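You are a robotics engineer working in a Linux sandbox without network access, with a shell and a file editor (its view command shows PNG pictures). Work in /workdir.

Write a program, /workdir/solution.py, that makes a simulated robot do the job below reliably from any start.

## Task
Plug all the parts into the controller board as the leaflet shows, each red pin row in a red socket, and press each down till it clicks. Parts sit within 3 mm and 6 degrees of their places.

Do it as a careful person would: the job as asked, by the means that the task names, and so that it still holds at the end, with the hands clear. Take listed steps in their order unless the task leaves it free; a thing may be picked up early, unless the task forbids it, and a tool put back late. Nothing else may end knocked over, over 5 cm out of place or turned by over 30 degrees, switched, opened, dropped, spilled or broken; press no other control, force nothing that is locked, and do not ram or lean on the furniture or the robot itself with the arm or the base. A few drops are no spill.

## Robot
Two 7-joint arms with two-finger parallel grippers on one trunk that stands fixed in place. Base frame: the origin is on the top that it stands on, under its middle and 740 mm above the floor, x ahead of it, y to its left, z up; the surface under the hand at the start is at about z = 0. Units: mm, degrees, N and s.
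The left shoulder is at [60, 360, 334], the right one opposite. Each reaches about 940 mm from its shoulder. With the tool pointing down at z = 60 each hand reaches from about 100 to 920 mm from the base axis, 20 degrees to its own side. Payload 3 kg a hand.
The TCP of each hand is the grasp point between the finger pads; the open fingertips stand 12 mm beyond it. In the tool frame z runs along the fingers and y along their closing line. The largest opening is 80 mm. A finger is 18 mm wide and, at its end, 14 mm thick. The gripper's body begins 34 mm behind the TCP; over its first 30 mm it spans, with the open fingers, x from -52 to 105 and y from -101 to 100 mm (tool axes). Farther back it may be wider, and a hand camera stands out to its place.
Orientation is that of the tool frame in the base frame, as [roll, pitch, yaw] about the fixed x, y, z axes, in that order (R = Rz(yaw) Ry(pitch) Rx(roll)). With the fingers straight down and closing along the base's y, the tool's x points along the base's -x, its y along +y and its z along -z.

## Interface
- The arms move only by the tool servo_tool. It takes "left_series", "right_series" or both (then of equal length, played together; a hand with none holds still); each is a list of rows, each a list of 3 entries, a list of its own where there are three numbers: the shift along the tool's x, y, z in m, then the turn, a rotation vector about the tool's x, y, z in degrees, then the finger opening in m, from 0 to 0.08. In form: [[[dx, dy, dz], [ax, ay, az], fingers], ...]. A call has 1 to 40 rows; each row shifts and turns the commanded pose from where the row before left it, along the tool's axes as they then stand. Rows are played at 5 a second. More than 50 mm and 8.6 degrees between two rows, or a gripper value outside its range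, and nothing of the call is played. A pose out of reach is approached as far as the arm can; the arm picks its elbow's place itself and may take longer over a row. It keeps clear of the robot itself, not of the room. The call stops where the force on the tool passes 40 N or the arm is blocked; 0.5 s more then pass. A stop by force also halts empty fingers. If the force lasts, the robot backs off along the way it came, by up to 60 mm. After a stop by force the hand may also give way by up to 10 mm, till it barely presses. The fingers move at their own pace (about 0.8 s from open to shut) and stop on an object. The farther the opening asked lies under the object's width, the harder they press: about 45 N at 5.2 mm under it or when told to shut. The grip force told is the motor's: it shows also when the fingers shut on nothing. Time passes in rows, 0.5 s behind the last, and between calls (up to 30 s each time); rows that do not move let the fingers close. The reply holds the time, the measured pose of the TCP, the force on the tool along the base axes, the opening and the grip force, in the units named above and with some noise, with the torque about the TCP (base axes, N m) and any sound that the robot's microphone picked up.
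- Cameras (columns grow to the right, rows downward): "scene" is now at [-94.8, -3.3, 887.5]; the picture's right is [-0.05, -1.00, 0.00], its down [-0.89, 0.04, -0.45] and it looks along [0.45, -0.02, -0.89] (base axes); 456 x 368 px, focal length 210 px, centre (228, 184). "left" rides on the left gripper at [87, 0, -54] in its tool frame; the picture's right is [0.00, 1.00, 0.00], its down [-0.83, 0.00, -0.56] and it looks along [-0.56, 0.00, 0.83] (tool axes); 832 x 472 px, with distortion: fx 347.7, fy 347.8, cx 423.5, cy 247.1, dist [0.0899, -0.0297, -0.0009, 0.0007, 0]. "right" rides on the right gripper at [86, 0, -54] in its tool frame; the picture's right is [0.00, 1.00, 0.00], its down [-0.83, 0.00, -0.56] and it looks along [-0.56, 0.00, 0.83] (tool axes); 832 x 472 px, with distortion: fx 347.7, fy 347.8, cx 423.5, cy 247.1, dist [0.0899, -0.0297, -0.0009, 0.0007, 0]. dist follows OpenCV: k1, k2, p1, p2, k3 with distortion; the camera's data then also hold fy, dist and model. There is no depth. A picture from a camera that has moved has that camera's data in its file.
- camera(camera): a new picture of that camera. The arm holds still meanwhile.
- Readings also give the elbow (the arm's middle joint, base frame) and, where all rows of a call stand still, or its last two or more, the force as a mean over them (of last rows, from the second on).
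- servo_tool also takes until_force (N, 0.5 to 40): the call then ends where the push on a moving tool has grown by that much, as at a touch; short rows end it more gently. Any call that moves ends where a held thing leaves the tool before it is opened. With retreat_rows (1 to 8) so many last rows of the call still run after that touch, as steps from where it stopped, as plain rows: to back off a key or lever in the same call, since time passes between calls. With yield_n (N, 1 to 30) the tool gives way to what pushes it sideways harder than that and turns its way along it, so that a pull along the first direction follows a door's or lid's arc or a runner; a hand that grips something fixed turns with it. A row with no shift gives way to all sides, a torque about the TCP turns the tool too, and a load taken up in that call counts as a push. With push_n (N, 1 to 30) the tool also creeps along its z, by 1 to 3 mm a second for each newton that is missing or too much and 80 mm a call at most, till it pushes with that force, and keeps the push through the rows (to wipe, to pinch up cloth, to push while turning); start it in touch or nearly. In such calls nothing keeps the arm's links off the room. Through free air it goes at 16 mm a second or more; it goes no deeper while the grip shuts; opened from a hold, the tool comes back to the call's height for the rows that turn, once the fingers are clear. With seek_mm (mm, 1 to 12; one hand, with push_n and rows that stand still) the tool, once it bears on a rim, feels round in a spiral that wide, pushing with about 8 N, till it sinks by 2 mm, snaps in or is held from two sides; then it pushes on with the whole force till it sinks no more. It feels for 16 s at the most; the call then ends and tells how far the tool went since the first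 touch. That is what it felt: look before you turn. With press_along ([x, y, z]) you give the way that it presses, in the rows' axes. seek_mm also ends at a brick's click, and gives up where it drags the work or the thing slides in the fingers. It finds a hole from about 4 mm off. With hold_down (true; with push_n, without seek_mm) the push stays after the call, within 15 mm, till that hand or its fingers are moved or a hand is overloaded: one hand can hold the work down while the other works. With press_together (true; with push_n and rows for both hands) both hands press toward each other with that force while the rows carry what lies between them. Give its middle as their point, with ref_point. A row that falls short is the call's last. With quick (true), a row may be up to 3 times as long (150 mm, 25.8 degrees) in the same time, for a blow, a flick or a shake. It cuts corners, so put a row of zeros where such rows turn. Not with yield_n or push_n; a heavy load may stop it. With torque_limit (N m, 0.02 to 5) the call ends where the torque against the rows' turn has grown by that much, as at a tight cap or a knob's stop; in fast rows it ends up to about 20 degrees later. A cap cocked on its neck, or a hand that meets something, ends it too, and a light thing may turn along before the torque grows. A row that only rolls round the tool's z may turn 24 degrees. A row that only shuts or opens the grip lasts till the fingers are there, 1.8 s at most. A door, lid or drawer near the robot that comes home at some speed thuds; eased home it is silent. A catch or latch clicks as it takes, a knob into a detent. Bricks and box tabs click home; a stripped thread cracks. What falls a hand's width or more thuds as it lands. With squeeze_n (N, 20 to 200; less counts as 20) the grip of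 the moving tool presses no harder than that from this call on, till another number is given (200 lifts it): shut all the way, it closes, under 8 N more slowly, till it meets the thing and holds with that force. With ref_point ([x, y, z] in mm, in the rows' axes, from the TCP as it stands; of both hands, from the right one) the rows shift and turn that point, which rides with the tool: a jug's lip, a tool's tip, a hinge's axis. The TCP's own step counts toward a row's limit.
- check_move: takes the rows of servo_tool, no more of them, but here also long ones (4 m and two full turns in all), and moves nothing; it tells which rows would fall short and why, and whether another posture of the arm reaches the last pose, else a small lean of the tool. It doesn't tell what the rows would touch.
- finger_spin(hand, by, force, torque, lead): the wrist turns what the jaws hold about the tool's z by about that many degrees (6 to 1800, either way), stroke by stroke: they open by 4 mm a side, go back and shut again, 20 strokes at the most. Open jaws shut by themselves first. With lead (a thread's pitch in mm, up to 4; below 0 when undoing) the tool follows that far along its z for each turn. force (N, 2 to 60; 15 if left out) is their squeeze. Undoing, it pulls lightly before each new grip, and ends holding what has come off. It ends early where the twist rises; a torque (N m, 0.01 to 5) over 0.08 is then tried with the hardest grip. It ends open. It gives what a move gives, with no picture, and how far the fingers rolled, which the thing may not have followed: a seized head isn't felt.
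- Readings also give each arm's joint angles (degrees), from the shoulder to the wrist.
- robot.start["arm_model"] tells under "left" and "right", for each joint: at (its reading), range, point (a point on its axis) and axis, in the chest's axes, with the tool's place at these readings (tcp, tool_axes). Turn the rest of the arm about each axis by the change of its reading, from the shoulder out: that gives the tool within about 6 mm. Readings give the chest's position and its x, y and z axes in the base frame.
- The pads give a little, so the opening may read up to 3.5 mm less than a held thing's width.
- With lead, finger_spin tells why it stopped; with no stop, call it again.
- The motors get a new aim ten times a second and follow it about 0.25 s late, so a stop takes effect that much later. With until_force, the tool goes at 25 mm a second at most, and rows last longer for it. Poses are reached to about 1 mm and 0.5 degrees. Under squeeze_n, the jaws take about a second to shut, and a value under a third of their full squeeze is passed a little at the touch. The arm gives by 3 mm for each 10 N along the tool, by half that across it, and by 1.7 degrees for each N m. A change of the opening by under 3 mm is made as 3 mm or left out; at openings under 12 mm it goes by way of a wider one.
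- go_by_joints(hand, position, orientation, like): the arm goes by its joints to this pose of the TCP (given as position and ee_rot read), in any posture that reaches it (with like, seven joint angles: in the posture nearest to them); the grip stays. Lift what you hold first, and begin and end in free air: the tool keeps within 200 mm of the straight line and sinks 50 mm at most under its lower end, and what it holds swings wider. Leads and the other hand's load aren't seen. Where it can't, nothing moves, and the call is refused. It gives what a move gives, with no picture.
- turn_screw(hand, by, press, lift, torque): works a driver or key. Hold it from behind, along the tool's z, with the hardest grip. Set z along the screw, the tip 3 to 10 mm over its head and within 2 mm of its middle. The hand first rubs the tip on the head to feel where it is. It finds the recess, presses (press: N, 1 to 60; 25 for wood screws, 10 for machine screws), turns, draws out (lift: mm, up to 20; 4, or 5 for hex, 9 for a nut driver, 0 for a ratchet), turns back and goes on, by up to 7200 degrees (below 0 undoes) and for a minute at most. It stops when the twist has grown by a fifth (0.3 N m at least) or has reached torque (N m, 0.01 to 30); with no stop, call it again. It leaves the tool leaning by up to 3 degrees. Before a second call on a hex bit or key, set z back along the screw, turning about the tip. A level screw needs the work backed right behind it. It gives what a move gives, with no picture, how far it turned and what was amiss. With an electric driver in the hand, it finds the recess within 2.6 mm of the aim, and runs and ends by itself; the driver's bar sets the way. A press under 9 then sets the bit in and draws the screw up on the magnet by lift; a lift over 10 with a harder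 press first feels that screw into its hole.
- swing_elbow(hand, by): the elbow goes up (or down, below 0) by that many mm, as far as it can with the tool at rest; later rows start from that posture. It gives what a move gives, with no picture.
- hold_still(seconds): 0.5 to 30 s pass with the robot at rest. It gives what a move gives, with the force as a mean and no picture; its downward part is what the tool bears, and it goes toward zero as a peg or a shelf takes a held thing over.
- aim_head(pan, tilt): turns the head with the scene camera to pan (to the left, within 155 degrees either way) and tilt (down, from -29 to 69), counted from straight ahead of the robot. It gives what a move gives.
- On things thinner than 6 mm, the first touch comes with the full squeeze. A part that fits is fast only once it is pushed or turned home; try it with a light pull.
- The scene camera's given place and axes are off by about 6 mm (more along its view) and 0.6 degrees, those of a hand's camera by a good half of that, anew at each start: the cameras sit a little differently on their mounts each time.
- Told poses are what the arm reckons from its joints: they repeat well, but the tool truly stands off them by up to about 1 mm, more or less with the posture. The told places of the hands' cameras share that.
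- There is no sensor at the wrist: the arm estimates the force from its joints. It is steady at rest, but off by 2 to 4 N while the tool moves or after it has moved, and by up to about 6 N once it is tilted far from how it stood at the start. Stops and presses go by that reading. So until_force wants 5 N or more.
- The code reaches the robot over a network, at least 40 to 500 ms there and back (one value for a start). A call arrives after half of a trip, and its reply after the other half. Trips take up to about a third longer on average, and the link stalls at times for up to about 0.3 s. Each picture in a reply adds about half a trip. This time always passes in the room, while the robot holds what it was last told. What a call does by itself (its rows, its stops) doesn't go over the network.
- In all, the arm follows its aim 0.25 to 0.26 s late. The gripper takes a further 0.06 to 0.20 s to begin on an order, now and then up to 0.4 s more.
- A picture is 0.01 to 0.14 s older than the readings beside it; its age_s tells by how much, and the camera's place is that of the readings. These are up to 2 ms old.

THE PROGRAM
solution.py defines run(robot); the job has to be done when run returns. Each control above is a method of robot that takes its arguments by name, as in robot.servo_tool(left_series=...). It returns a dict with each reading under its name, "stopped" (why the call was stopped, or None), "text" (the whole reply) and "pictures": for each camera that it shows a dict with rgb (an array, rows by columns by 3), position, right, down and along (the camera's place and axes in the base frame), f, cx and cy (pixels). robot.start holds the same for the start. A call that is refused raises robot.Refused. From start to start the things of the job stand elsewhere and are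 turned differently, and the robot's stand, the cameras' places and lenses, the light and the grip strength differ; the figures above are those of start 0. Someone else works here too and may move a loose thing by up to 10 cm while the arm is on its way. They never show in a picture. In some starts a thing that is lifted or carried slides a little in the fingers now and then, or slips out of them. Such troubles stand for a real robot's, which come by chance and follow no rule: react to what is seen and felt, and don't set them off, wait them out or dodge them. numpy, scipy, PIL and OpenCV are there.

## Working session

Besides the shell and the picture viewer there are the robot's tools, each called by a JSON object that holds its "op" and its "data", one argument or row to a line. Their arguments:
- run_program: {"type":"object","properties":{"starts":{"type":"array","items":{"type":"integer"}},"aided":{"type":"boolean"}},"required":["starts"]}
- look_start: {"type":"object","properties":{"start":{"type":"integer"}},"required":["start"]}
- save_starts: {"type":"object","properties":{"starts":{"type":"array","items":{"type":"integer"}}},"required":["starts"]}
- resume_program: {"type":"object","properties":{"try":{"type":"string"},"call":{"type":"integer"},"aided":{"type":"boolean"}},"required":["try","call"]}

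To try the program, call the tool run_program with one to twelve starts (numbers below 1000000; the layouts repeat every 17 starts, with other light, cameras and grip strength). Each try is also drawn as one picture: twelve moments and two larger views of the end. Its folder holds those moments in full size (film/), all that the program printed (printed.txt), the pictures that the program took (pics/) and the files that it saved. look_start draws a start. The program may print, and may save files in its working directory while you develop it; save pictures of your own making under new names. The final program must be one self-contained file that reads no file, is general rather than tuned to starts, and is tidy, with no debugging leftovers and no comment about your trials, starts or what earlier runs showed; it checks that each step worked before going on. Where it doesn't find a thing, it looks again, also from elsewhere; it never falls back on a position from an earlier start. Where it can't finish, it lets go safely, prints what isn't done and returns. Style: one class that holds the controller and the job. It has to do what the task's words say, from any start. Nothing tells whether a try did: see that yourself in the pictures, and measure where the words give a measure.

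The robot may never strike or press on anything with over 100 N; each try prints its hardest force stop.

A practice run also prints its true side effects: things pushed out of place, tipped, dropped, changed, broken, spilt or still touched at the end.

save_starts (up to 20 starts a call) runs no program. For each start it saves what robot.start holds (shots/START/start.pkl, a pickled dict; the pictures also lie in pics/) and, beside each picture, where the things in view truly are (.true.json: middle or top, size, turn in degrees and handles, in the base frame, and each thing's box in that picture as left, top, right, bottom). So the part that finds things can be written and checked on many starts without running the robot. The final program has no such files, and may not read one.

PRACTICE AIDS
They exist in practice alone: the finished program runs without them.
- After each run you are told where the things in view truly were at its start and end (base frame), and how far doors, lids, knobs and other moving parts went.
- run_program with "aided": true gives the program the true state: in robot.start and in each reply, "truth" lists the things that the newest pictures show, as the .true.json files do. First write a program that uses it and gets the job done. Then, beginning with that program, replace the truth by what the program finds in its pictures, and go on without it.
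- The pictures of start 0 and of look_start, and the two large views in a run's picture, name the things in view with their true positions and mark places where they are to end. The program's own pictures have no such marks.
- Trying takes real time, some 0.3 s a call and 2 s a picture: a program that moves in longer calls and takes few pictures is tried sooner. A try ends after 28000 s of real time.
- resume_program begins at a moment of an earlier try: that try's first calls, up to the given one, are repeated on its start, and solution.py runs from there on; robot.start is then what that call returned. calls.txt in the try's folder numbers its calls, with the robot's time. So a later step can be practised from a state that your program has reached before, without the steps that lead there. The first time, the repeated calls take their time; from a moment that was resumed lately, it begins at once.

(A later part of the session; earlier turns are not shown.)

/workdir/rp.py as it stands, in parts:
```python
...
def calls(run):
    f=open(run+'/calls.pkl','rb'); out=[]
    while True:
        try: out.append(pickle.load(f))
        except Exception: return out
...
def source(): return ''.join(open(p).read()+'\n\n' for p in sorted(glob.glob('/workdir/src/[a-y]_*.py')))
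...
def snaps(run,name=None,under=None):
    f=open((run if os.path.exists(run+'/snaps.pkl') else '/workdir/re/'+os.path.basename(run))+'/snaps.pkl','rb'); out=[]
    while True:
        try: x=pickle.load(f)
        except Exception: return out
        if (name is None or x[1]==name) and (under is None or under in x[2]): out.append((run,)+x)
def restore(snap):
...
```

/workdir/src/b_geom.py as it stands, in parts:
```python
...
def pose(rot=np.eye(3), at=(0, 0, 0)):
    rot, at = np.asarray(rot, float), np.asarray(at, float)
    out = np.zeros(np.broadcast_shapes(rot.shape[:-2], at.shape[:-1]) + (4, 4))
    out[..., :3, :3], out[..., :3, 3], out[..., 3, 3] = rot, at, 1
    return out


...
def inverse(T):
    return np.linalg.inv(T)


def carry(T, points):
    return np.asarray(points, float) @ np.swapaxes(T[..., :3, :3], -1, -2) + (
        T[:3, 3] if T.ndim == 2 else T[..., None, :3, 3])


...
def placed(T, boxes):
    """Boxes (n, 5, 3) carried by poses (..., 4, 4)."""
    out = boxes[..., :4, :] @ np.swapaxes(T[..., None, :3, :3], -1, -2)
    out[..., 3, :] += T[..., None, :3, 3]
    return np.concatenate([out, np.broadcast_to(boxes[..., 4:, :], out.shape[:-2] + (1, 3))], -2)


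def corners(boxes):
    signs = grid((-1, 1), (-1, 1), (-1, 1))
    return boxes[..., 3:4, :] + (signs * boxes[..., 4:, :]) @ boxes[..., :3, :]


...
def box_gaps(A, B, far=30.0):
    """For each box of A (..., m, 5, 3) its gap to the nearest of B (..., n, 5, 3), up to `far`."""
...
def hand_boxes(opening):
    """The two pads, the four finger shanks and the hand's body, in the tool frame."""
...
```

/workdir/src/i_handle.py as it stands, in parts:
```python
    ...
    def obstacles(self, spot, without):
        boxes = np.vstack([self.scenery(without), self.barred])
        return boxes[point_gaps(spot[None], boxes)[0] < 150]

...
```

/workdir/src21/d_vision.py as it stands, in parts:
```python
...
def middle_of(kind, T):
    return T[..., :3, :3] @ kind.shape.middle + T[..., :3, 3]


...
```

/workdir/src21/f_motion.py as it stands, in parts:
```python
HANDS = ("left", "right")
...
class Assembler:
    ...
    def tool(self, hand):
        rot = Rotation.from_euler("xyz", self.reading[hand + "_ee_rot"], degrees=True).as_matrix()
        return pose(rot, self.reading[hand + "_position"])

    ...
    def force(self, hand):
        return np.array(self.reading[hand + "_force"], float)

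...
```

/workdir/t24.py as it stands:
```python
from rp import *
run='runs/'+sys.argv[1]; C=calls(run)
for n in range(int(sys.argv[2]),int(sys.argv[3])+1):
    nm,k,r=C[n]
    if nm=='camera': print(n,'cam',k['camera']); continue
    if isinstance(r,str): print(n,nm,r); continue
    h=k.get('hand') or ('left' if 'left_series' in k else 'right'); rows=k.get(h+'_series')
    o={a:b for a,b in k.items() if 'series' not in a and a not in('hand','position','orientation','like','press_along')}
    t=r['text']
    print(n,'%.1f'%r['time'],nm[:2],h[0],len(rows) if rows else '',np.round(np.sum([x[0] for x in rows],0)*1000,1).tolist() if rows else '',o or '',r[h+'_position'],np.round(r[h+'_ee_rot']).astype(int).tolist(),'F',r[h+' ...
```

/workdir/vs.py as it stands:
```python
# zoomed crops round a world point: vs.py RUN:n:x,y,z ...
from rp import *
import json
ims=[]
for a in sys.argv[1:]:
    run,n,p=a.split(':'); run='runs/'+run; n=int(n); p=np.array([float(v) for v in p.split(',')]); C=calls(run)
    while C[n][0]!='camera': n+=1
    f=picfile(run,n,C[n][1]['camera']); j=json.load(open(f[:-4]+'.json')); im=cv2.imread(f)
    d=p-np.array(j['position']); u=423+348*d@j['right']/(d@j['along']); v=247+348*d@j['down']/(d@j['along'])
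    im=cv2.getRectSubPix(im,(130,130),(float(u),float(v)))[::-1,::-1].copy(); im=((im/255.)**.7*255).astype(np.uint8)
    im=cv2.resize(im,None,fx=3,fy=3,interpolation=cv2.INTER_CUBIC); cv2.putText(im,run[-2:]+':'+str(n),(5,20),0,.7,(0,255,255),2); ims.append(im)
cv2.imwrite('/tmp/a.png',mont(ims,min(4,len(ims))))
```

{"op": "run_program", "data": {
  "starts": [61,63,66,70]
}}

```text
start 61: the program ran to its end; ended at 1291 s after 695 calls; force stops 1, the hardest at 40 N; side effects: none; picture: runs/022_start61/film.png
truly, at the start (base frame, mm): stepper driver middle [422.0, 346.0, 11.0], turned -176.0 degrees; stepper driver middle [438.0, 182.0, 7.0], turned -26.0 degrees; processor module middle [253.0, 268.0, 20.0], turned -90.0 degrees; display module middle [197.0, 262.0, 22.0], turned -90.0 degrees; heater relay middle [365.0, -150.0, 28.0], turned -90.0 degrees; red fuse middle [418.0, 36.0, 2.0], turned -180.0 degrees; controller leaflet middle [577.0, 29.0, 133.0], turned -91.0 degrees; controller board middle [283.0, 40.0, 27.0], turned -90.0 degrees; controller kit board middle [283.0, 40.0, 10.0], turned -90.0 degrees
truly, at the end (base frame, mm): stepper driver middle [327.0, 14.0, 36.0], turned -90.0 degrees; processor module middle [253.0, 268.0, 19.0], turned -90.0 degrees; display module middle [197.0, 262.0, 21.0], turned -90.0 degrees; heater relay middle [327.0, -37.0, 41.0], turned -91.0 degrees; red fuse middle [289.0, 18.0, 35.0], turned -91.0 degrees; blue fuse middle [288.0, -10.0, 35.0], turned -90.0 degrees; long terminal plug middle [249.0, -153.0, 22.0], turned -90.0 degrees; short terminal plug middle [288.0, -44.0, 36.0], turned 89.0 degrees; menu knob middle [195.0, -152.0, 27.0], turned -90.0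 degrees
All parts are plugged in.
1291 5 596 [0, 1, 2, 4, 5, 6, 11, 12, 13] [1, 1, 2, 3, 3]

start 63: the program ran to its end; ended at 1182 s after 616 calls; force stops 0; side effects: none; picture: runs/022_start63/film.png
truly, at the start (base frame, mm): stepper driver middle [453.0, 368.0, 9.0], turned 59.0 degrees; stepper driver middle [468.0, 205.0, 11.0], turned -173.0 degrees; display module middle [247.0, 262.0, 22.0], turned -90.0 degrees; heater relay middle [415.0, -150.0, 28.0], turned -90.0 degrees; red fuse middle [448.0, -89.0, 12.0], turned -105.0 degrees; controller leaflet middle [618.0, 50.0, 133.0], turned -91.0 degrees; yellow duster middle [513.0, -432.0, 23.0], its own corners [[556.0, -410.0, 1.0], [473.0, -333.0, 1.0], [529.0, -382.0, 31.0], [515.0, -518.0, 1.0]], 21% lying open; controller board middle [333.0, 40.0, 27.0], turned -90.0 degrees; controller kit board middle [333.0, 40.0, 10.0], turned -90.0 degrees
truly, at the end (base frame, mm): stepper driver middle [411.0, 240.0, 23.0], turned -90.0 degrees; stepper driver middle [353.0, 295.0, 24.0], turned 0.0 degrees; stepper driver middle [468.0, 205.0, 11.0], turned -174.0 degrees; card reader middle [415.0, -215.0, 19.0], turned 0.0 degrees; display module middle [247.0, 262.0, 21.0], turned -90.0 degrees; heater relay middle [376.0, -37.0, 41.0], turned -90.0 degrees; long terminal plug middle [299.0, -153.0, 22.0], turned -90.0 degrees; short terminal plug middle [299.0, -218.0, 22.0], turned -90.0 degrees; short terminal plug middle [156.0, -186.0, 7.0], turned -154.0 degrees; menu knob middle [245.0, -152.0, 27.0], turned -90.0 degrees; yellow duster middle [513.0, -432.0, 23.0], its own corners [[556.0, -410.0, 1.0], [473.0, -333.0, 1.0], [529.0, -382.0, 31.0], [515.0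, -518.0, 1.0]], 21% lying open
                                            ^^^^^^^^^^^^^^^^^^^^^^^^^^^^^^^
TimeoutError: dev limit

1182 3 653 [0, 1, 2, 4, 5, 6, 9, 10, 11, 12, 13] [1, 1, 5, 7]

start 66: the program ran to its end; ended at 1215 s after 615 calls; force stops 0; side effects: none; picture: runs/022_start66/film.png
truly, at the start (base frame, mm): stepper driver middle [450.0, 379.0, 7.0], turned 123.0 degrees; stepper driver middle [437.0, 184.0, 17.0], turned -3.0 degrees; processor module middle [303.0, 268.0, 20.0], turned -90.0 degrees; display module middle [247.0, 262.0, 22.0], turned -90.0 degrees; heater relay middle [481.0, -102.0, 13.0], turned 21.0 degrees; controller leaflet middle [628.0, 21.0, 133.0], turned -89.0 degrees; yellow duster middle [513.0, -432.0, 23.0], its own corners [[556.0, -410.0, 1.0], [473.0, -333.0, 1.0], [529.0, -382.0, 31.0], [515.0, -518.0, 1.0]], 21% lying open; controller board middle [333.0, 40.0, 27.0], turned -90.0 degrees; controller kit board middle [333.0, 40.0, 10.0], turned -90.0 degrees
truly, at the end (base frame, mm): stepper driver middle [368.0, 182.0, 17.0], turned 12.0 degrees; stepper driver middle [378.0, 14.0, 35.0], turned -90.0 degrees; processor module middle [303.0, 268.0, 20.0], turned -90.0 degrees; card reader middle [459.0, -256.0, 11.0], turned 134.0 degrees; display module middle [247.0, 262.0, 21.0], turned -90.0 degrees; heater relay middle [380.0, -37.0, 42.0], turned -90.0 degrees; red fuse middle [354.0, -23.0, 26.0], turned -61.0 degrees; blue fuse middle [340.0, -11.0, 35.0], turned -89.0 degrees; long terminal plug middle [299.0, -153.0, 22.0], turned -90.0 degrees; short terminal plug middle [316.0, -348.0, 7.0], turned -152.0 degrees; menu knob middle [245.0, -152.0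, 27.0], turned -90.0 degrees; controller board middle [334.0, 39.0, 27.0], turned -90.0 degrees; controller kit board middle [333.0, 40.0, 10.0], turned -90.0 degrees; controller leaflet middle [628.0, 21.0, 133.0], turned -89.0 degrees
                                            ^^^^^^^^^^^^^^^^^^^^^^^^^^^^^^^
TimeoutError: dev limit

1215 3 624 [0, 1, 2, 4, 5, 6, 9, 10, 11, 12, 13] [1, 1, 5, 6]

start 70: the program ran to its end; ended at 1483 s after 670 calls; force stops 0; side effects: none; picture: runs/022_start70/film.png
truly, at the start (base frame, mm): display module middle [247.0, 162.0, 22.0], turned -90.0 degrees; heater relay middle [470.0, -203.0, 19.0], turned 0.0 degrees; controller leaflet middle [619.0, -48.0, 133.0], turned -90.0 degrees; yellow duster middle [513.0, -532.0, 23.0], its own corners [[556.0, -510.0, 1.0], [473.0, -433.0, 1.0], [529.0, -482.0, 31.0], [515.0, -618.0, 1.0]], 21% lying open
truly, at the end (base frame, mm): stepper driver middle [378.0, -86.0, 42.0], turned -90.0 degrees; stepper driver middle [353.0, 140.0, 23.0], turned -90.0 degrees; card reader middle [473.0, -327.0, 11.0], turned -82.0 degrees; display module middle [247.0, 162.0, 21.0], turned -90.0 degrees; heater relay middle [379.0, -138.0, 49.0], turned -90.0 degrees; red fuse middle [360.0, -250.0, 21.0], turned -45.0 degrees; blue fuse middle [339.0, -111.0, 41.0], turned 90.0 degrees; long terminal plug middle [299.0, -253.0, 22.0], turned -90.0 degrees; short terminal plug middle [348.0, -127.0, 37.0], turned -148.0 degrees; menu knob middle [245.0, -252.0, 27.0], turned -90.0 degrees; controller board middle [334.0, -61.0, 31.0], turned -90.0 degrees; controller kit board middle [333.0, -60.0, 10.0], turned -90.0 degrees; controller leaflet middle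 [619.0, -48.0, 133.0], turned -90.0 degrees; yellow duster middle [513.0, -532.0, 23.0], its own corners [[556.0, -510.0, 1.0], [473.0, -433.0, 1.0], [529.0, -482.0, 31.0], [515.0, -618.0, 1.0]], 21% lying open
                                            ^^^^^^^^^^^^^^^^^^^^^^^^^^^^^^^
TimeoutError: dev limit

1482 3 620 [0, 1, 2, 4, 5, 6, 9, 10, 11, 12, 13] [1, 1, 3, 8, 1]
```

```bash
cd /workdir; for S in 61 63; do echo == $S; awk '/DROPTEST/{p=1} p' runs/022_start$S/dbg.txt | grep -E "DROPT|inspect|choose_grip|way_out|drag|reach|fit SETB|track|push_in|grasp " | grep -v "grasp SETB" | sed 's/  */ /g; s/short terminal //; s/lead[0-9]* //' | cut -c1-120; done
```

```text
== 61
 172 336.7 DROPTEST blue fuse [293. 5. 60.]
 176 341.3 fit SETBACK dev drop
 191 363.6 inspect blue fuse <[306.8, -0.3, 33.0] z[1.0, -0.03, 0.03] y-92> True (2)
 191 363.6 choose_grip blue fuse right [x4/15 a92 tip[0, -1, -5] sk0 c1.0] (10)
 200 388.0 reach 1.10 dz 0.4
 201 389.0 grasp right w 3.4 42.0 F [-2.0, -1.2, -1.5] short [-0.2, -0.1, -0.4]
 204 391.4 track 3 [1.4, 0.0, 0.1]
 222 424.0 reach dz 0.0
 223 425.0 grasp left w 18.0 41.8 F [-0.5, 1.2, 0.5] short [-0.1, -0.2, -0.3]
 248 459.0 push_in True click from [-0.3, 0.9, 45.8] to [-0.4, 0.2, -0.5] F [-1.8, -2.0, 1.6]
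 258 469.3 inspect red fuse <[414.4, 35.5, 2.3] z[1.0, 0.0, 0.05] y180> True (2)
 258 469.3 choose_grip red fuse left [y18/33 a86 tip[-2, 0, 14] sk0 c1.3] (14)
 267 497.4 reach 0.34 dz 0.0
 268 498.5 grasp left w 18.0 41.7 F [-0.9, 0.3, -0.5] short [0.3, 0.0, 0.3]
 292 547.1 reach dz 0.0
 293 548.3 grasp right w 3.4 41.5 F [-0.7, 0.9, 0.4] short [-0.1, -0.2, 0.7]
 309 570.6 reach dz 0.0
 310 571.8 grasp left w 18.0 41.9 F [-1.8, 1.7, -0.2] short [0.2, -0.0, -0.3]
 320 588.8 DROPTEST red fuse [293. 9. 70.]
 324 593.3 fit SETBACK dev drop
 338 611.1 inspect red fuse <[292.7, 8.2, 25.8] z[-0.08, -1.0, 0.05] y-89> True (2)
 338 611.1 choose_grip red fuse left [y18/30 a88 tip[2, 0, 7] sk9 c1.1] (25)
 346 647.7 reach -0.53 dz 1.2
 347 648.7 grasp left w 18.1 41.8 F [-0.1, 2.1, -1.0] short [0.4, -0.6, -0.5]
 350 651.0 track 3 [0.5, -0.3, 0.1]
 354 661.7 fit SETBACK the other hand cannot take it over
 367 687.9 inspect red fuse <[341.7, -153.5, 21.4] z[0.04, -1.0, 0.05] y-84> True (2)
 367 687.9 choose_grip red fuse left [y18/31 a87 tip[1, 0, -4] sk0 c1.8] (16)
 375 714.5 reach 0.67 dz 0.0
 376 715.6 grasp left w 17.2 42.0 F [-1.7, 0.9, 0.8] short [0.1, 0.7, 0.1]
 391 738.2 reach dz 0.0
 392 739.2 grasp right w 18.1 41.5 F [0.0, 0.1, 1.7] short [0.3, -0.1, 0.1]
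 418 790.4 push_in True click from [-0.2, -0.9, 45.2] to [0.4, -0.1, -1.1] F [-1.0, 4.3, 1.5]
 431 809.4 inspect plug <[292.7, -283.5, 6.7] z[-0.1, 1.0, -0.0] y-175> True (2)
 431 809.4 choose_grip plug left [x15/27 a92 tip[0, -4, -4] sk0 c0.9] (7)
 440 830.9 reach 1.97 dz 0.0
 441 832.0 grasp left w 14.2 41.8 F [0.0, 1.9, -1.7] short [-0.5, -0.3, -0.2]
 457 857.4 reach dz 0.0
 458 858.3 grasp right w 13.9 42.5 F [-0.8, 0.4, 2.0] short [0.1, 0.3, -0.1]
 470 878.2 DROPTEST plug [294. -37. 76.]
 474 882.5 fit SETBACK dev drop
 535 1008.6 inspect plug <[109.1, -235.4, 6.6] z[0.76, -0.65, -0.0] y-131> True (2)
 535 1008.6 choose_grip plug left [z20/35 a90 tip[-6, 2, 3] sk12 c3.3] (5)
 546 1031.3 reach 1.20 dz -0.0
 547 1032.4 grasp left w 19.1 42.2 F [-2.1, 1.8, -1.5] short [-0.3, 0.2, -0.4]
 550 1037.0 fit SETBACK it has to be laid down where the fingers have more room
 610 1150.2 inspect plug <[338.4, -168.9, 25.6] z[1.0, 0.08, -0.0] y-85> True (2)
 610 1150.2 choose_grip plug left [x15/27 a90 tip[0, 3, -4] sk0 c0.8] (10)
 620 1176.8 reach None dz 0.0
 621 1178.0 grasp left w 14.2 42.4 F [0.9, 2.3, 0.2] short [0.3, 0.4, -0.2]
 636 1201.2 reach dz 0.0
 637 1202.3 grasp right w 13.9 42.0 F [1.4, -0.4, 1.3] short [-0.3, 0.0, 0.5]
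 652 1226.8 push_in False from [-0.3, -1.6, 45.2] to [0.2, 0.2, 8.3] F [0.0, 0.0, 1.2]
 655 1229.2 track 3 [0.2, -0.0, 0.1]
 674 1262.9 push_in True click from [-0.1, 0.4, 44.9] to [-0.3, 0.3, 0.9] F [-1.4, 0.2, 2.9]
== 63
 169 285.5 DROPTEST blue fuse [343. -18. 70.]
 173 290.0 fit SETBACK dev drop
 189 311.6 inspect blue fuse <[341.7, -28.0, 25.9] z[0.01, 1.0, 0.04] y-97> True (2)
 189 311.6 choose_grip blue fuse [blue fuse 50 5] -> None (23.5)
 189 311.6 way_out blue fuse -> [-30.0, 0.0, 0.0] (0.0)
 196 348.9 drag blue fuse -> None (0.8)
 196 348.9 fit SETBACK the fingers have no room round it
 204 356.5 inspect blue fuse <[337.6, -28.0, 25.9] z[0.02, 1.0, 0.04] y-87> True (2)
 204 356.5 choose_grip blue fuse [blue fuse 50 5] -> None (15.4)
 204 356.5 way_out blue fuse -> [-26.0, 0.0, 0.0] (0.0)
 211 386.4 drag blue fuse -> None (0.8)
 211 386.4 fit SETBACK the fingers have no room round it
 265 491.3 inspect blue fuse <[329.0, -28.1, 26.2] z[-0.03, 1.0, 0.04] y-79> True (2)
 265 491.3 choose_grip blue fuse right [y18/26 a52 tip[3, 0, -1] sk0 c2.2] (22)
 274 525.2 reach -0.31 dz 0.0
 275 526.4 grasp right w 17.5 31.8 F [-0.9, -3.5, -0.7] short [-0.3, 0.2, 0.1]
 278 528.7 track 3 [0.1, 0.4, 0.2]
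 282 535.9 fit SETBACK the other hand cannot take it over
 294 559.2 inspect blue fuse <[374.9, -157.0, 21.5] z[0.71, 0.7, 0.05] y-135> True (2)
 294 559.2 choose_grip blue fuse left [y18/28 a86 tip[-1, 0, -4] sk0 c1.9] (14)
 304 590.8 reach 0.72 dz 0.0
 305 591.8 grasp left w 17.5 32.2 F [0.9, -0.3, 0.5] short [0.4, 0.1, 0.2]
 320 614.3 reach dz 0.0
 321 615.3 grasp right w 18.2 31.7 F [0.5, -7.4, -0.3] short [0.2, 0.0, -0.4]
 347 649.4 push_in True click from [0.0, 0.5, 45.2] to [-0.3, -0.2, 0.2] F [3.7, -2.4, -0.1]
 357 659.6 inspect red fuse <[446.8, -91.4, 12.5] z[0.27, 0.96, 0.05] y-103> True (2)
 357 659.6 choose_grip red fuse right [y18/29 a92 tip[-1, 0, -3] sk1 c3.2] (12)
 366 684.9 reach 0.13 dz 0.0
 367 686.0 grasp right w 17.5 32.0 F [1.2, -2.9, -2.7] short [0.0, 0.1, -0.1]
 382 710.7 reach dz 0.0
 383 711.7 grasp left w 4.6 32.1 F [-0.3, 1.1, -3.0] short [0.0, 0.1, 0.1]
 393 726.0 DROPTEST red fuse [344. -22. 73.]
 397 730.3 fit SETBACK dev drop
 412 756.0 inspect red fuse <[352.6, -30.2, 32.8] z[-0.08, -1.0, 0.03] y-5> True (1)
 412 756.0 choose_grip red fuse [red fuse 22 5] -> None (16.2)
 412 756.0 way_out red fuse -> [-7.2, -27.0, 0.0] (0.0)
 420 790.7 drag red fuse -> None (0.8)
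 420 790.7 fit SETBACK the fingers have no room round it
 434 807.5 inspect red fuse <[345.8, -56.6, 32.8] z[-0.08, -1.0, 0.03] y-5> False (9)
 440 819.8 inspect red fuse <[353.3, -34.9, 32.8] z[-0.17, -0.99, 0.03] y-10> True (1)
 440 819.8 choose_grip red fuse right [x4/28 a89 tip[0, -1, 19] sk26 c5.7] (23)
 449 855.5 reach 0.45 dz 1.1
 452 860.0 fit SETBACK the fingers do not get hold of it
 504 959.0 inspect red fuse <[353.1, -34.3, 42.0] z[0.56, -0.81, 0.18] y-139> True (1)
 504 959.0 choose_grip red fuse left [x4/15 a95 tip[0, -7, -2] sk4 c1.8] (17)
 515 994.1 reach 1.30 dz 1.1
 518 998.6 fit SETBACK the fingers do not get hold of it
 524 1003.9 inspect red fuse <[352.9, -32.8, 33.1] z[0.6, -0.8, 0.03] y-143> True (1)
 524 1003.9 choose_grip red fuse left [x4/32 a75 tip[0, -8, -6] sk38 c8.5] (27)
 528 1035.0 fit SETBACK it has been moved
 535 1044.5 inspect red fuse <[352.5, -33.1, 33.1] z[0.59, -0.81, 0.03] y-144> True (1)
 535 1044.5 way_out red fuse -> [-0.0, -26.0, 0.0] (0.0)
 535 1044.5 way_out red fuse -> [-0.0, -26.0, 0.0] (0.0)
 542 1059.0 drag red fuse -> None (0.8)
 542 1059.0 fit SETBACK the fingers have no room round it
 554 1070.6 inspect red fuse <[352.4, -59.5, 33.1] z[0.59, -0.81, 0.03] y-144> False (9)
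 561 1084.8 inspect red fuse <[353.3, -35.8, 33.1] z[0.53, -0.85, 0.05] y-148> True (1)
 561 1084.8 choose_grip red fuse [red fuse 22 5] -> None (15.1)
 561 1084.8 way_out red fuse -> [-0.0, -24.0, 0.0] (0.0)
 569 1114.4 drag red fuse -> None (0.9)
 569 1114.4 fit SETBACK the fingers have no room round it
```

```bash
cd /workdir && for S in 66 70; do echo == $S; awk '/DROPTEST/{p=1} p' runs/022_start$S/dbg.txt | grep -E "DROPT|inspect|choose_grip|drag|reach.*FAIL|fit SETB|track|push_in|grasp " | grep -v "grasp SETB" | sed 's/  */ /g; s/short terminal //; s/lead[0-9]* //; s/fit SETBACK/SB/' | cut -c1-105; done; python3 t24.py 022_start63 190 196 | cut -c1-150;  python3 t24.py 022_start63 205 211 | cut -c1-150; python3 t24.py 022_start63 414 420 | cut -c1-150
```

```text
== 66
 264 447.8 DROPTEST blue fuse [341. -19. 67.]
 268 452.3 SB dev drop
 283 480.3 inspect blue fuse <[340.8, -26.0, 28.4] z[0.02, -0.79, 0.62] y-90> True (2)
 283 480.3 choose_grip blue fuse left [x4/23 a28 tip[0, 0, 9] sk49 c7.8] (18)
 293 513.2 SB the fingers do not get hold of it
 346 614.2 inspect blue fuse <[328.3, -21.3, 26.2] z[-0.1, -0.99, 0.06] y-101> True (2)
 346 614.2 choose_grip blue fuse right [y18/26 a124 tip[-3, 0, 8] sk0 c2.6] (18)
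 355 645.6 grasp right w 17.4 30.8 F [-1.0, -0.5, 0.5] short [0.3, 0.5, 0.0]
 358 648.0 track 3 [-0.6, 0.2, 0.1]
 369 672.4 SB the other hand cannot take it over
 382 701.7 inspect blue fuse <[404.5, -199.8, 21.5] z[-1.0, -0.02, 0.05] y180> True (2)
 382 701.7 choose_grip blue fuse left [y18/28 a89 tip[1, 0, -3] sk0 c1.8] (8)
 393 726.3 grasp left w 17.4 30.7 F [2.1, 0.7, 0.4] short [-0.4, 0.2, -0.0]
 409 752.0 grasp right w 4.4 31.2 F [2.4, -4.4, 3.6] short [0.2, -0.4, 0.8]
 434 786.3 push_in True click from [-0.1, -1.1, 46.0] to [-1.1, 0.4, -1.0] F [2.6, -0.7, 0.7]
 444 796.9 inspect red fuse <[355.1, -137.9, 19.3] z[0.0, -0.01, 1.0] y-89> True (2)
 444 796.9 choose_grip red fuse left [y18/31 a0 tip[4, 0, 6] sk0 c1.1] (2)
 454 814.9 grasp left w 18.2 30.5 F [1.2, 1.4, -0.4] short [-0.1, -0.5, -0.1]
 463 828.5 DROPTEST red fuse [341. -26. 69.]
 467 833.1 SB dev drop
 483 854.9 inspect red fuse <[350.6, -20.5, 25.9] z[0.48, -0.88, 0.05] y-66> True (2)
 483 854.9 choose_grip red fuse [red fuse 22 5] -> None (22.7)
 491 892.3 drag red fuse -> None (1.0)
 491 892.3 SB the fingers have no room round it
 498 901.1 inspect red fuse <[352.3, -19.8, 25.9] z[0.48, -0.88, 0.05] y-64> True (2)
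 498 901.1 choose_grip red fuse [red fuse 22 5] -> None (20.2)
 504 933.4 drag red fuse -> None (0.9)
 504 933.4 SB the fingers have no room round it
 557 1037.3 inspect red fuse <[352.8, -19.4, 26.1] z[0.49, -0.87, 0.05] y-60> True (1)
 557 1037.3 choose_grip red fuse [red fuse 22 5] -> None (27.9)
 563 1078.4 drag red fuse -> None (1.0)
 563 1078.4 SB the fingers have no room round it
 576 1094.2 inspect red fuse <[379.3, -3.0, 26.1] z[0.49, -0.87, 0.05] y-60> False (5)
 583 1107.8 inspect red fuse <[352.4, -19.4, 26.1] z[0.49, -0.87, 0.06] y-58> True (1)
 583 1107.8 choose_grip red fuse [red fuse 22 5] -> None (27.2)
 589 1147.9 drag red fuse -> None (0.9)
 589 1147.9 SB the fingers have no room round it
 602 1163.8 inspect red fuse <[379.5, -3.2, 26.1] z[0.49, -0.87, 0.06] y-58> False (5)
 608 1172.7 inspect red fuse <[352.5, -19.4, 26.1] z[0.48, -0.88, 0.05] y-66> True (1)
 608 1172.7 choose_grip red fuse [red fuse 22 5] -> None (24.1)
 615 1215.0 drag red fuse -> None (0.8)
 615 1215.0 SB the fingers have no room round it
== 70
 215 436.2 DROPTEST blue fuse [341. -97. 61.]
 219 441.6 SB dev drop
 234 469.1 inspect blue fuse <[342.7, -99.8, 26.0] z[-0.03, 1.0, 0.06] y-87> True (2)
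 234 469.1 choose_grip blue fuse left [y18/41 a86 tip[-3, 0, 0] sk14 c2.3] (28)
 245 517.5 grasp left w 17.9 24.4 F [-0.5, -1.2, 1.9] short [-0.4, 0.2, 1.0]
 248 520.5 track 3 [0.4, -0.3, -0.1]
 256 539.6 SB the other hand cannot take it over
 270 573.5 inspect blue fuse <[373.6, -299.8, 21.5] z[0.68, 0.73, 0.06] y-131> True (2)
 270 573.5 choose_grip blue fuse left [y18/31 a87 tip[-1, 0, -4] sk0 c2.1] (14)
 281 609.1 grasp left w 17.5 24.4 F [1.6, -2.0, 1.7] short [0.1, -0.0, 0.5]
 298 640.0 grasp right w 18.2 24.4 F [-0.7, -1.2, 1.5] short [-0.3, -0.1, 0.5]
 319 674.6 push_in True click from [-0.6, 0.6, 44.6] to [-0.5, 0.3, -0.3] F [-1.6, -1.3, 3.7]
 332 695.8 inspect red fuse <[355.1, -237.9, 19.3] z[-0.0, -0.0, 1.0] y-90> True (2)
 332 695.8 choose_grip red fuse left [y18/31 a0 tip[2, 0, 6] sk0 c1.0] (2)
 340 711.5 grasp left w 18.4 24.6 F [0.7, -0.7, -0.2] short [0.0, 0.1, 0.6]
 349 727.4 DROPTEST red fuse [ 344. -125. 71.]
 353 732.8 SB dev drop
 370 762.5 inspect red fuse <[356.5, -120.0, 26.0] z[-0.24, -0.97, 0.06] y-104> True (1)
 370 762.5 choose_grip red fuse [red fuse 22 5] -> None (18.1)
 378 799.9 drag red fuse -> None (1.0)
 378 799.9 SB the fingers have no room round it
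 390 815.0 inspect red fuse <[356.0, -159.6, 26.0] z[-0.24, -0.97, 0.06] y-104> False (5)
 397 826.8 inspect red fuse <[356.2, -122.7, 26.0] z[-0.17, -0.98, 0.06] y-100> True (1)
 397 826.8 choose_grip red fuse [red fuse 22 5] -> None (17.5)
 405 860.5 drag red fuse -> None (0.9)
 405 860.5 SB the fingers have no room round it
 457 970.3 inspect red fuse <[355.8, -123.0, 26.0] z[-0.16, -0.99, 0.05] y-99> True (2)
 457 970.3 choose_grip red fuse [red fuse 22 5] -> None (19.5)
 464 1006.1 drag red fuse -> None (1.0)
 464 1006.1 SB the fingers have no room round it
 470 1013.0 inspect red fuse <[355.5, -124.4, 26.0] z[-0.14, -0.99, 0.06] y-98> True (2)
 470 1013.0 choose_grip red fuse [red fuse 22 5] -> None (19.4)
 478 1051.5 drag red fuse -> None (1.0)
 478 1051.5 SB the fingers have no room round it
 491 1068.5 inspect red fuse <[354.9, -158.7, 26.0] z[-0.14, -0.99, 0.06] y-98> False (6)
 498 1080.9 inspect red fuse <[355.0, -127.4, 26.0] z[-0.1, -0.99, 0.06] y-96> True (2)
 498 1080.9 choose_grip red fuse [red fuse 22 5] -> None (18.6)
 506 1117.9 drag red fuse -> None (1.0)
 506 1117.9 SB the fingers have no room round it
 512 1124.9 inspect red fuse <[354.7, -140.2, 27.4] z[-0.09, -1.0, -0.04] y131> True (2)
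 512 1124.9 choose_grip red fuse left [z19/27 a90 tip[3, -1, 3] sk8 c2.9] (15)
 518 1152.5 SB it has been moved
 570 1265.2 inspect red fuse <[354.8, -139.5, 26.0] z[-0.08, -1.0, 0.06] y-95> True (1)
 570 1265.2 choose_grip red fuse [red fuse 22 5] -> None (15.5)
 578 1298.8 drag red fuse -> None (1.0)
 578 1298.8 SB the fingers have no room round it
 584 1305.9 inspect red fuse <[354.7, -149.9, 26.1] z[-0.1, -0.99, 0.08] y-99> True (2)
 584 1305.9 choose_grip red fuse left [y18/29 a85 tip[3, 0, 17] sk1 c2.0] (1)
 595 1329.3 grasp left w 18.4 24.7 F [-0.3, -1.6, 0.5] short [0.2, 0.8, -0.3]
 598 1332.1 track 3 [-1.0, 3.8, 0.1]
 613 1361.9 inspect plug <[329.8, -358.6, 16.8] z[-0.98, -0.18, -0.0] y-80> True (2)
 613 1361.9 choose_grip plug left [x15/25 a90 tip[0, 3, 3] sk0 c1.2] (8)
 624 1392.3 grasp left w 14.1 24.9 F [0.6, -1.9, -0.9] short [-0.3, -0.1, 0.9]
 648 1435.6 grasp right w 14.5 25.1 F [-0.5, -0.4, 2.3] short [0.2, 0.0, -0.2]
 657 1448.7 track 6 [2.8, -4.5, 5.6]
 658 1466.0 DROPTEST plug [ 356. -138. 74.]
 662 1471.4 SB dev drop
190 338.2 se r 1 [0, 0, 0]  [335.7, 47.2, 79.8] [-142, -52, -134] F [1.4, -6.5, 1.3] w 0.0  
191 339.9 go r    [341.1, -25.3, 83.4] [-180, -35, -90] F [-0.5, -1.7, -0.9] w 0.0  
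192 341.9 se r 7 [-18.4, 0.0, 26.2] {'until_force': 9} [341.7, -25.1, 51.4] [-180, -35, -90] F [-1.0, -4.4, 1.5] w 0.0  
193 344.2 se r 8 [-6.3, 0.0, 9.0] {'until_force': 6} [341.7, -25.2, 43.5] [-180, -35, -90] F [0.0, -3.4, 1.4] w 0.0 stopped in row 8 (right hand): the
194 346.8 se r 17 [-0.7, 30.0, 1.3] {'until_force': 14} [328.4, -24.1, 43.4] [-180, -35, -90] F [-0.7, -3.5, 5.3] w 0.0 stopped in row 10 (right hand)
195 347.8 se r 2 [26.0, -0.1, -36.7]  [329.2, -25.4, 86.6] [-180, -35, -91] F [-0.7, -3.2, -1.0] w 0.0  
196 348.9 se r 1 [0, 0, 0]  [329.3, -25.4, 86.6] [-180, -35, -91] F [-0.7, -3.2, -0.9] w 39.9  
205 375.0 se r 1 [0, 0, 0]  [303.4, 48.1, 72.5] [-180, -67, -72] F [3.2, -3.7, -0.7] w 0.0  
206 376.6 go r    [337.7, -25.6, 83.1] [180, -35, -90] F [0.9, -4.5, -0.2] w 0.0  
207 378.6 se r 7 [-18.4, 0.0, 26.2] {'until_force': 9} [337.7, -24.9, 51.5] [180, -35, -90] F [1.3, -2.7, -1.7] w 0.0  
208 380.7 se r 8 [-6.3, 0.0, 9.0] {'until_force': 6} [337.6, -25.4, 43.7] [180, -35, -90] F [2.0, -3.2, 0.4] w 0.0 stopped in row 8 (right hand): the 
209 384.3 se r 15 [-0.8, 26.0, 1.3] {'until_force': 14} [311.8, -24.4, 43.3] [-180, -35, -90] F [4.0, -3.0, 3.6] w 0.0  
210 385.3 se r 2 [25.9, -0.2, -38.2]  [310.7, -24.2, 88.2] [-180, -35, -90] F [1.4, -3.8, -0.9] w 0.0  
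211 386.4 se r 1 [0, 0, 0]  [310.8, -24.2, 88.1] [-179, -35, -91] F [0.9, -3.0, -1.2] w 39.9  
414 778.1 go r    [389.3, -430.6, 586.6] [-166, 5, -122] F [1.6, -0.3, -3.6] w 29.4  
415 780.7 go l    [348.0, -33.0, 96.5] [180, -20, 179] F [1.1, -0.5, -0.2] w 0.0  
416 782.7 se l 7 [-10.9, -0.1, 30.1] {'until_force': 9} [348.2, -33.3, 64.6] [180, -20, 179] F [-0.1, -0.6, 0.6] w 0.0  
417 784.8 se l 8 [-3.8, -0.0, 10.3] {'until_force': 6} [348.7, -33.6, 57.2] [180, -20, 179] F [-0.3, 0.0, 0.4] w 0.0 stopped in row 8 (left hand): the
418 788.6 se l 16 [6.0, -27.1, 3.6] {'until_force': 14} [341.9, -60.0, 56.3] [180, -20, 179] F [0.0, -0.2, -1.0] w 0.0  
419 789.5 se l 2 [15.1, 0.9, -43.0]  [342.5, -59.4, 101.6] [-180, -20, 179] F [0.1, -0.1, -2.3] w 0.0  
420 790.7 se l 1 [0, 0, 0]  [342.6, -59.5, 101.7] [-180, -20, 179] F [0.1, -0.1, -2.3] w 39.9  
```

```bash
cd /workdir && export OMP_NUM_THREADS=1; cat > t68.py <<'E'
# what happened in each drag
from rp import *
exec(source())
np.set_printoptions(suppress=True,precision=1)
for S in sys.argv[1:]:
  C=calls('runs/'+S)
  for x in snaps('runs/'+S,'drag'):
    s,a,k=restore(x); part=a[0]; B=inverse(s.board); n=x[1]
    while C[n][1].get('until_force')!=14: n+=1
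    hand=[h for h in HANDS if h+'_series' in C[n][1]][0]; out=[]
    for m in (n-2,n-1,n):
        s.reading=C[m][2]; P=carry(B,corners(placed(s.tool(hand),hand_boxes(0)[:2])).reshape(-1,3)); lo=P[P[:,2]<P[:,2].min()+1.5].mean(0); out.append((lo,B[:3,:3]@s.force(hand)))
    s.reading=C[n-1][2]; ob=s.obstacles(part.pose[:3,3],part); G=box_gaps(ob,placed(s.tool(hand),hand_boxes(0)))
    print(S[-2:],n,'part',carry(B,middle_of(part.kind,part.pose)),'touch',out[1][0],'end',out[2][0],'dF',out[2][1]-out[0][1],'gap %.1f'%G.min(),carry(B,ob[G.argmin(),3])[:2],'STOP'*bool(C[n][2]['stopped']))
E
python3 t68.py 022_start63 022_start66 022_start70; python3 vs.py 022_start63:200:337,-28,26 022_start63:437:353,-33,30 022_start63:520:353,-33,30 022_start66:495:352,-20,26 022_start66:554:352,-20,26 022_start70:394:356,-122,26 022_start70:509:355,-140,26 022_start70:581:355,-150,26; free -m | head -2
```

```text
63 194 part [64.3  9.  26. ] touch [64.   9.  28.5] end [63.  -4.4 28.5] dF [-0.9  0.3  3.8] gap 1.9 [76. 44.] STOP
63 209 part [64.3  4.9 26.1] touch [64.3  4.8 28.7] end [ 63.4 -20.9  28.4] dF [0.3 2.7 5.3] gap 3.2 [84.  5.] 
63 418 part [72.8 20.4 32.9] touch [73.3 21.1 42.9] end [99.7 14.5 42. ] dF [-0.4  0.1 -1.6] gap 3.5 [76. 44.] 
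63 540 part [74.9 22.4 32.9] touch [74.8 20.2 42.5] end [101.2  20.3  40.5] dF [ 0.1 -0.3 -2.5] gap 4.2 [76. 44.] 
63 567 part [77.8 23.  33. ] touch [78.1 21.  42.6] end [90.6 20.4 44.5] dF [ 2.1 -3.  -0.3] gap 3.4 [76. 44.] STOP
66 489 part [62.2 17.6 26. ] touch [58.9  7.7 28.1] end [55.8 13.2 28.5] dF [2.2 0.3 1.8] gap -0.9 [50.  5.] STOP
66 502 part [61.5 19.2 26. ] touch [59.  28.9 44.8] end [58.1 31.5 46. ] dF [-2.5 -2.4  1.9] gap -0.1 [76. 44.] STOP
66 561 part [61.5 20.  26. ] touch [59.4 30.2 46.3] end [43.  56.7 43.8] dF [1.1 0.3 0.3] gap -0.1 [76. 44.] 
66 587 part [61.4 19.6 26. ] touch [59.4 29.3 44.8] end [43.2 56.5 42.4] dF [ 1.6  0.1 -1.7] gap -0.5 [76. 44.] 
66 613 part [61.5 19.6 26. ] touch [58.9 29.3 42.8] end [43.8 57.  41.6] dF [0.4 0.1 2.5] gap -0.8 [76. 44.] 
70 376 part [62.  23.9 26. ] touch [72.1 21.  30. ] end [111.7  21.2  29. ] dF [ 1.1 -0.7  0.3] gap -0.9 [76. 44.] 
70 403 part [64.7 23.9 26. ] touch [74.8 21.3 30.2] end [80.3 20.5 29.7] dF [-0.3 -0.6  0.9] gap -1.1 [76. 44.] STOP
70 462 part [65.  23.1 26. ] touch [75.1 20.3 29.1] end [81.3 20.3 29. ] dF [-2.5 -3.   2.9] gap -0.4 [76. 44.] STOP
70 476 part [66.4 23.  26. ] touch [76.6 20.3 29.1] end [110.9  20.3  27.6] dF [-0.3 -0.7 -0.2] gap -0.2 [76. 44.] 
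70 504 part [69.4 22.7 26. ] touch [69.7 20.5 29.1] end [92.6 20.2 29.2] dF [ 2.8 -0.5  3.4] gap -0.7 [76. 44.] STOP
70 576 part [81.4 22.6 26. ] touch [81.8 20.1 29.2] end [100.5  20.   29. ] dF [-3.4 -0.3  5.9] gap -0.2 [76. 44.] 
               total        used        free      shared  buff/cache   available
Mem:            3984         406        3310          13         516        3578
```

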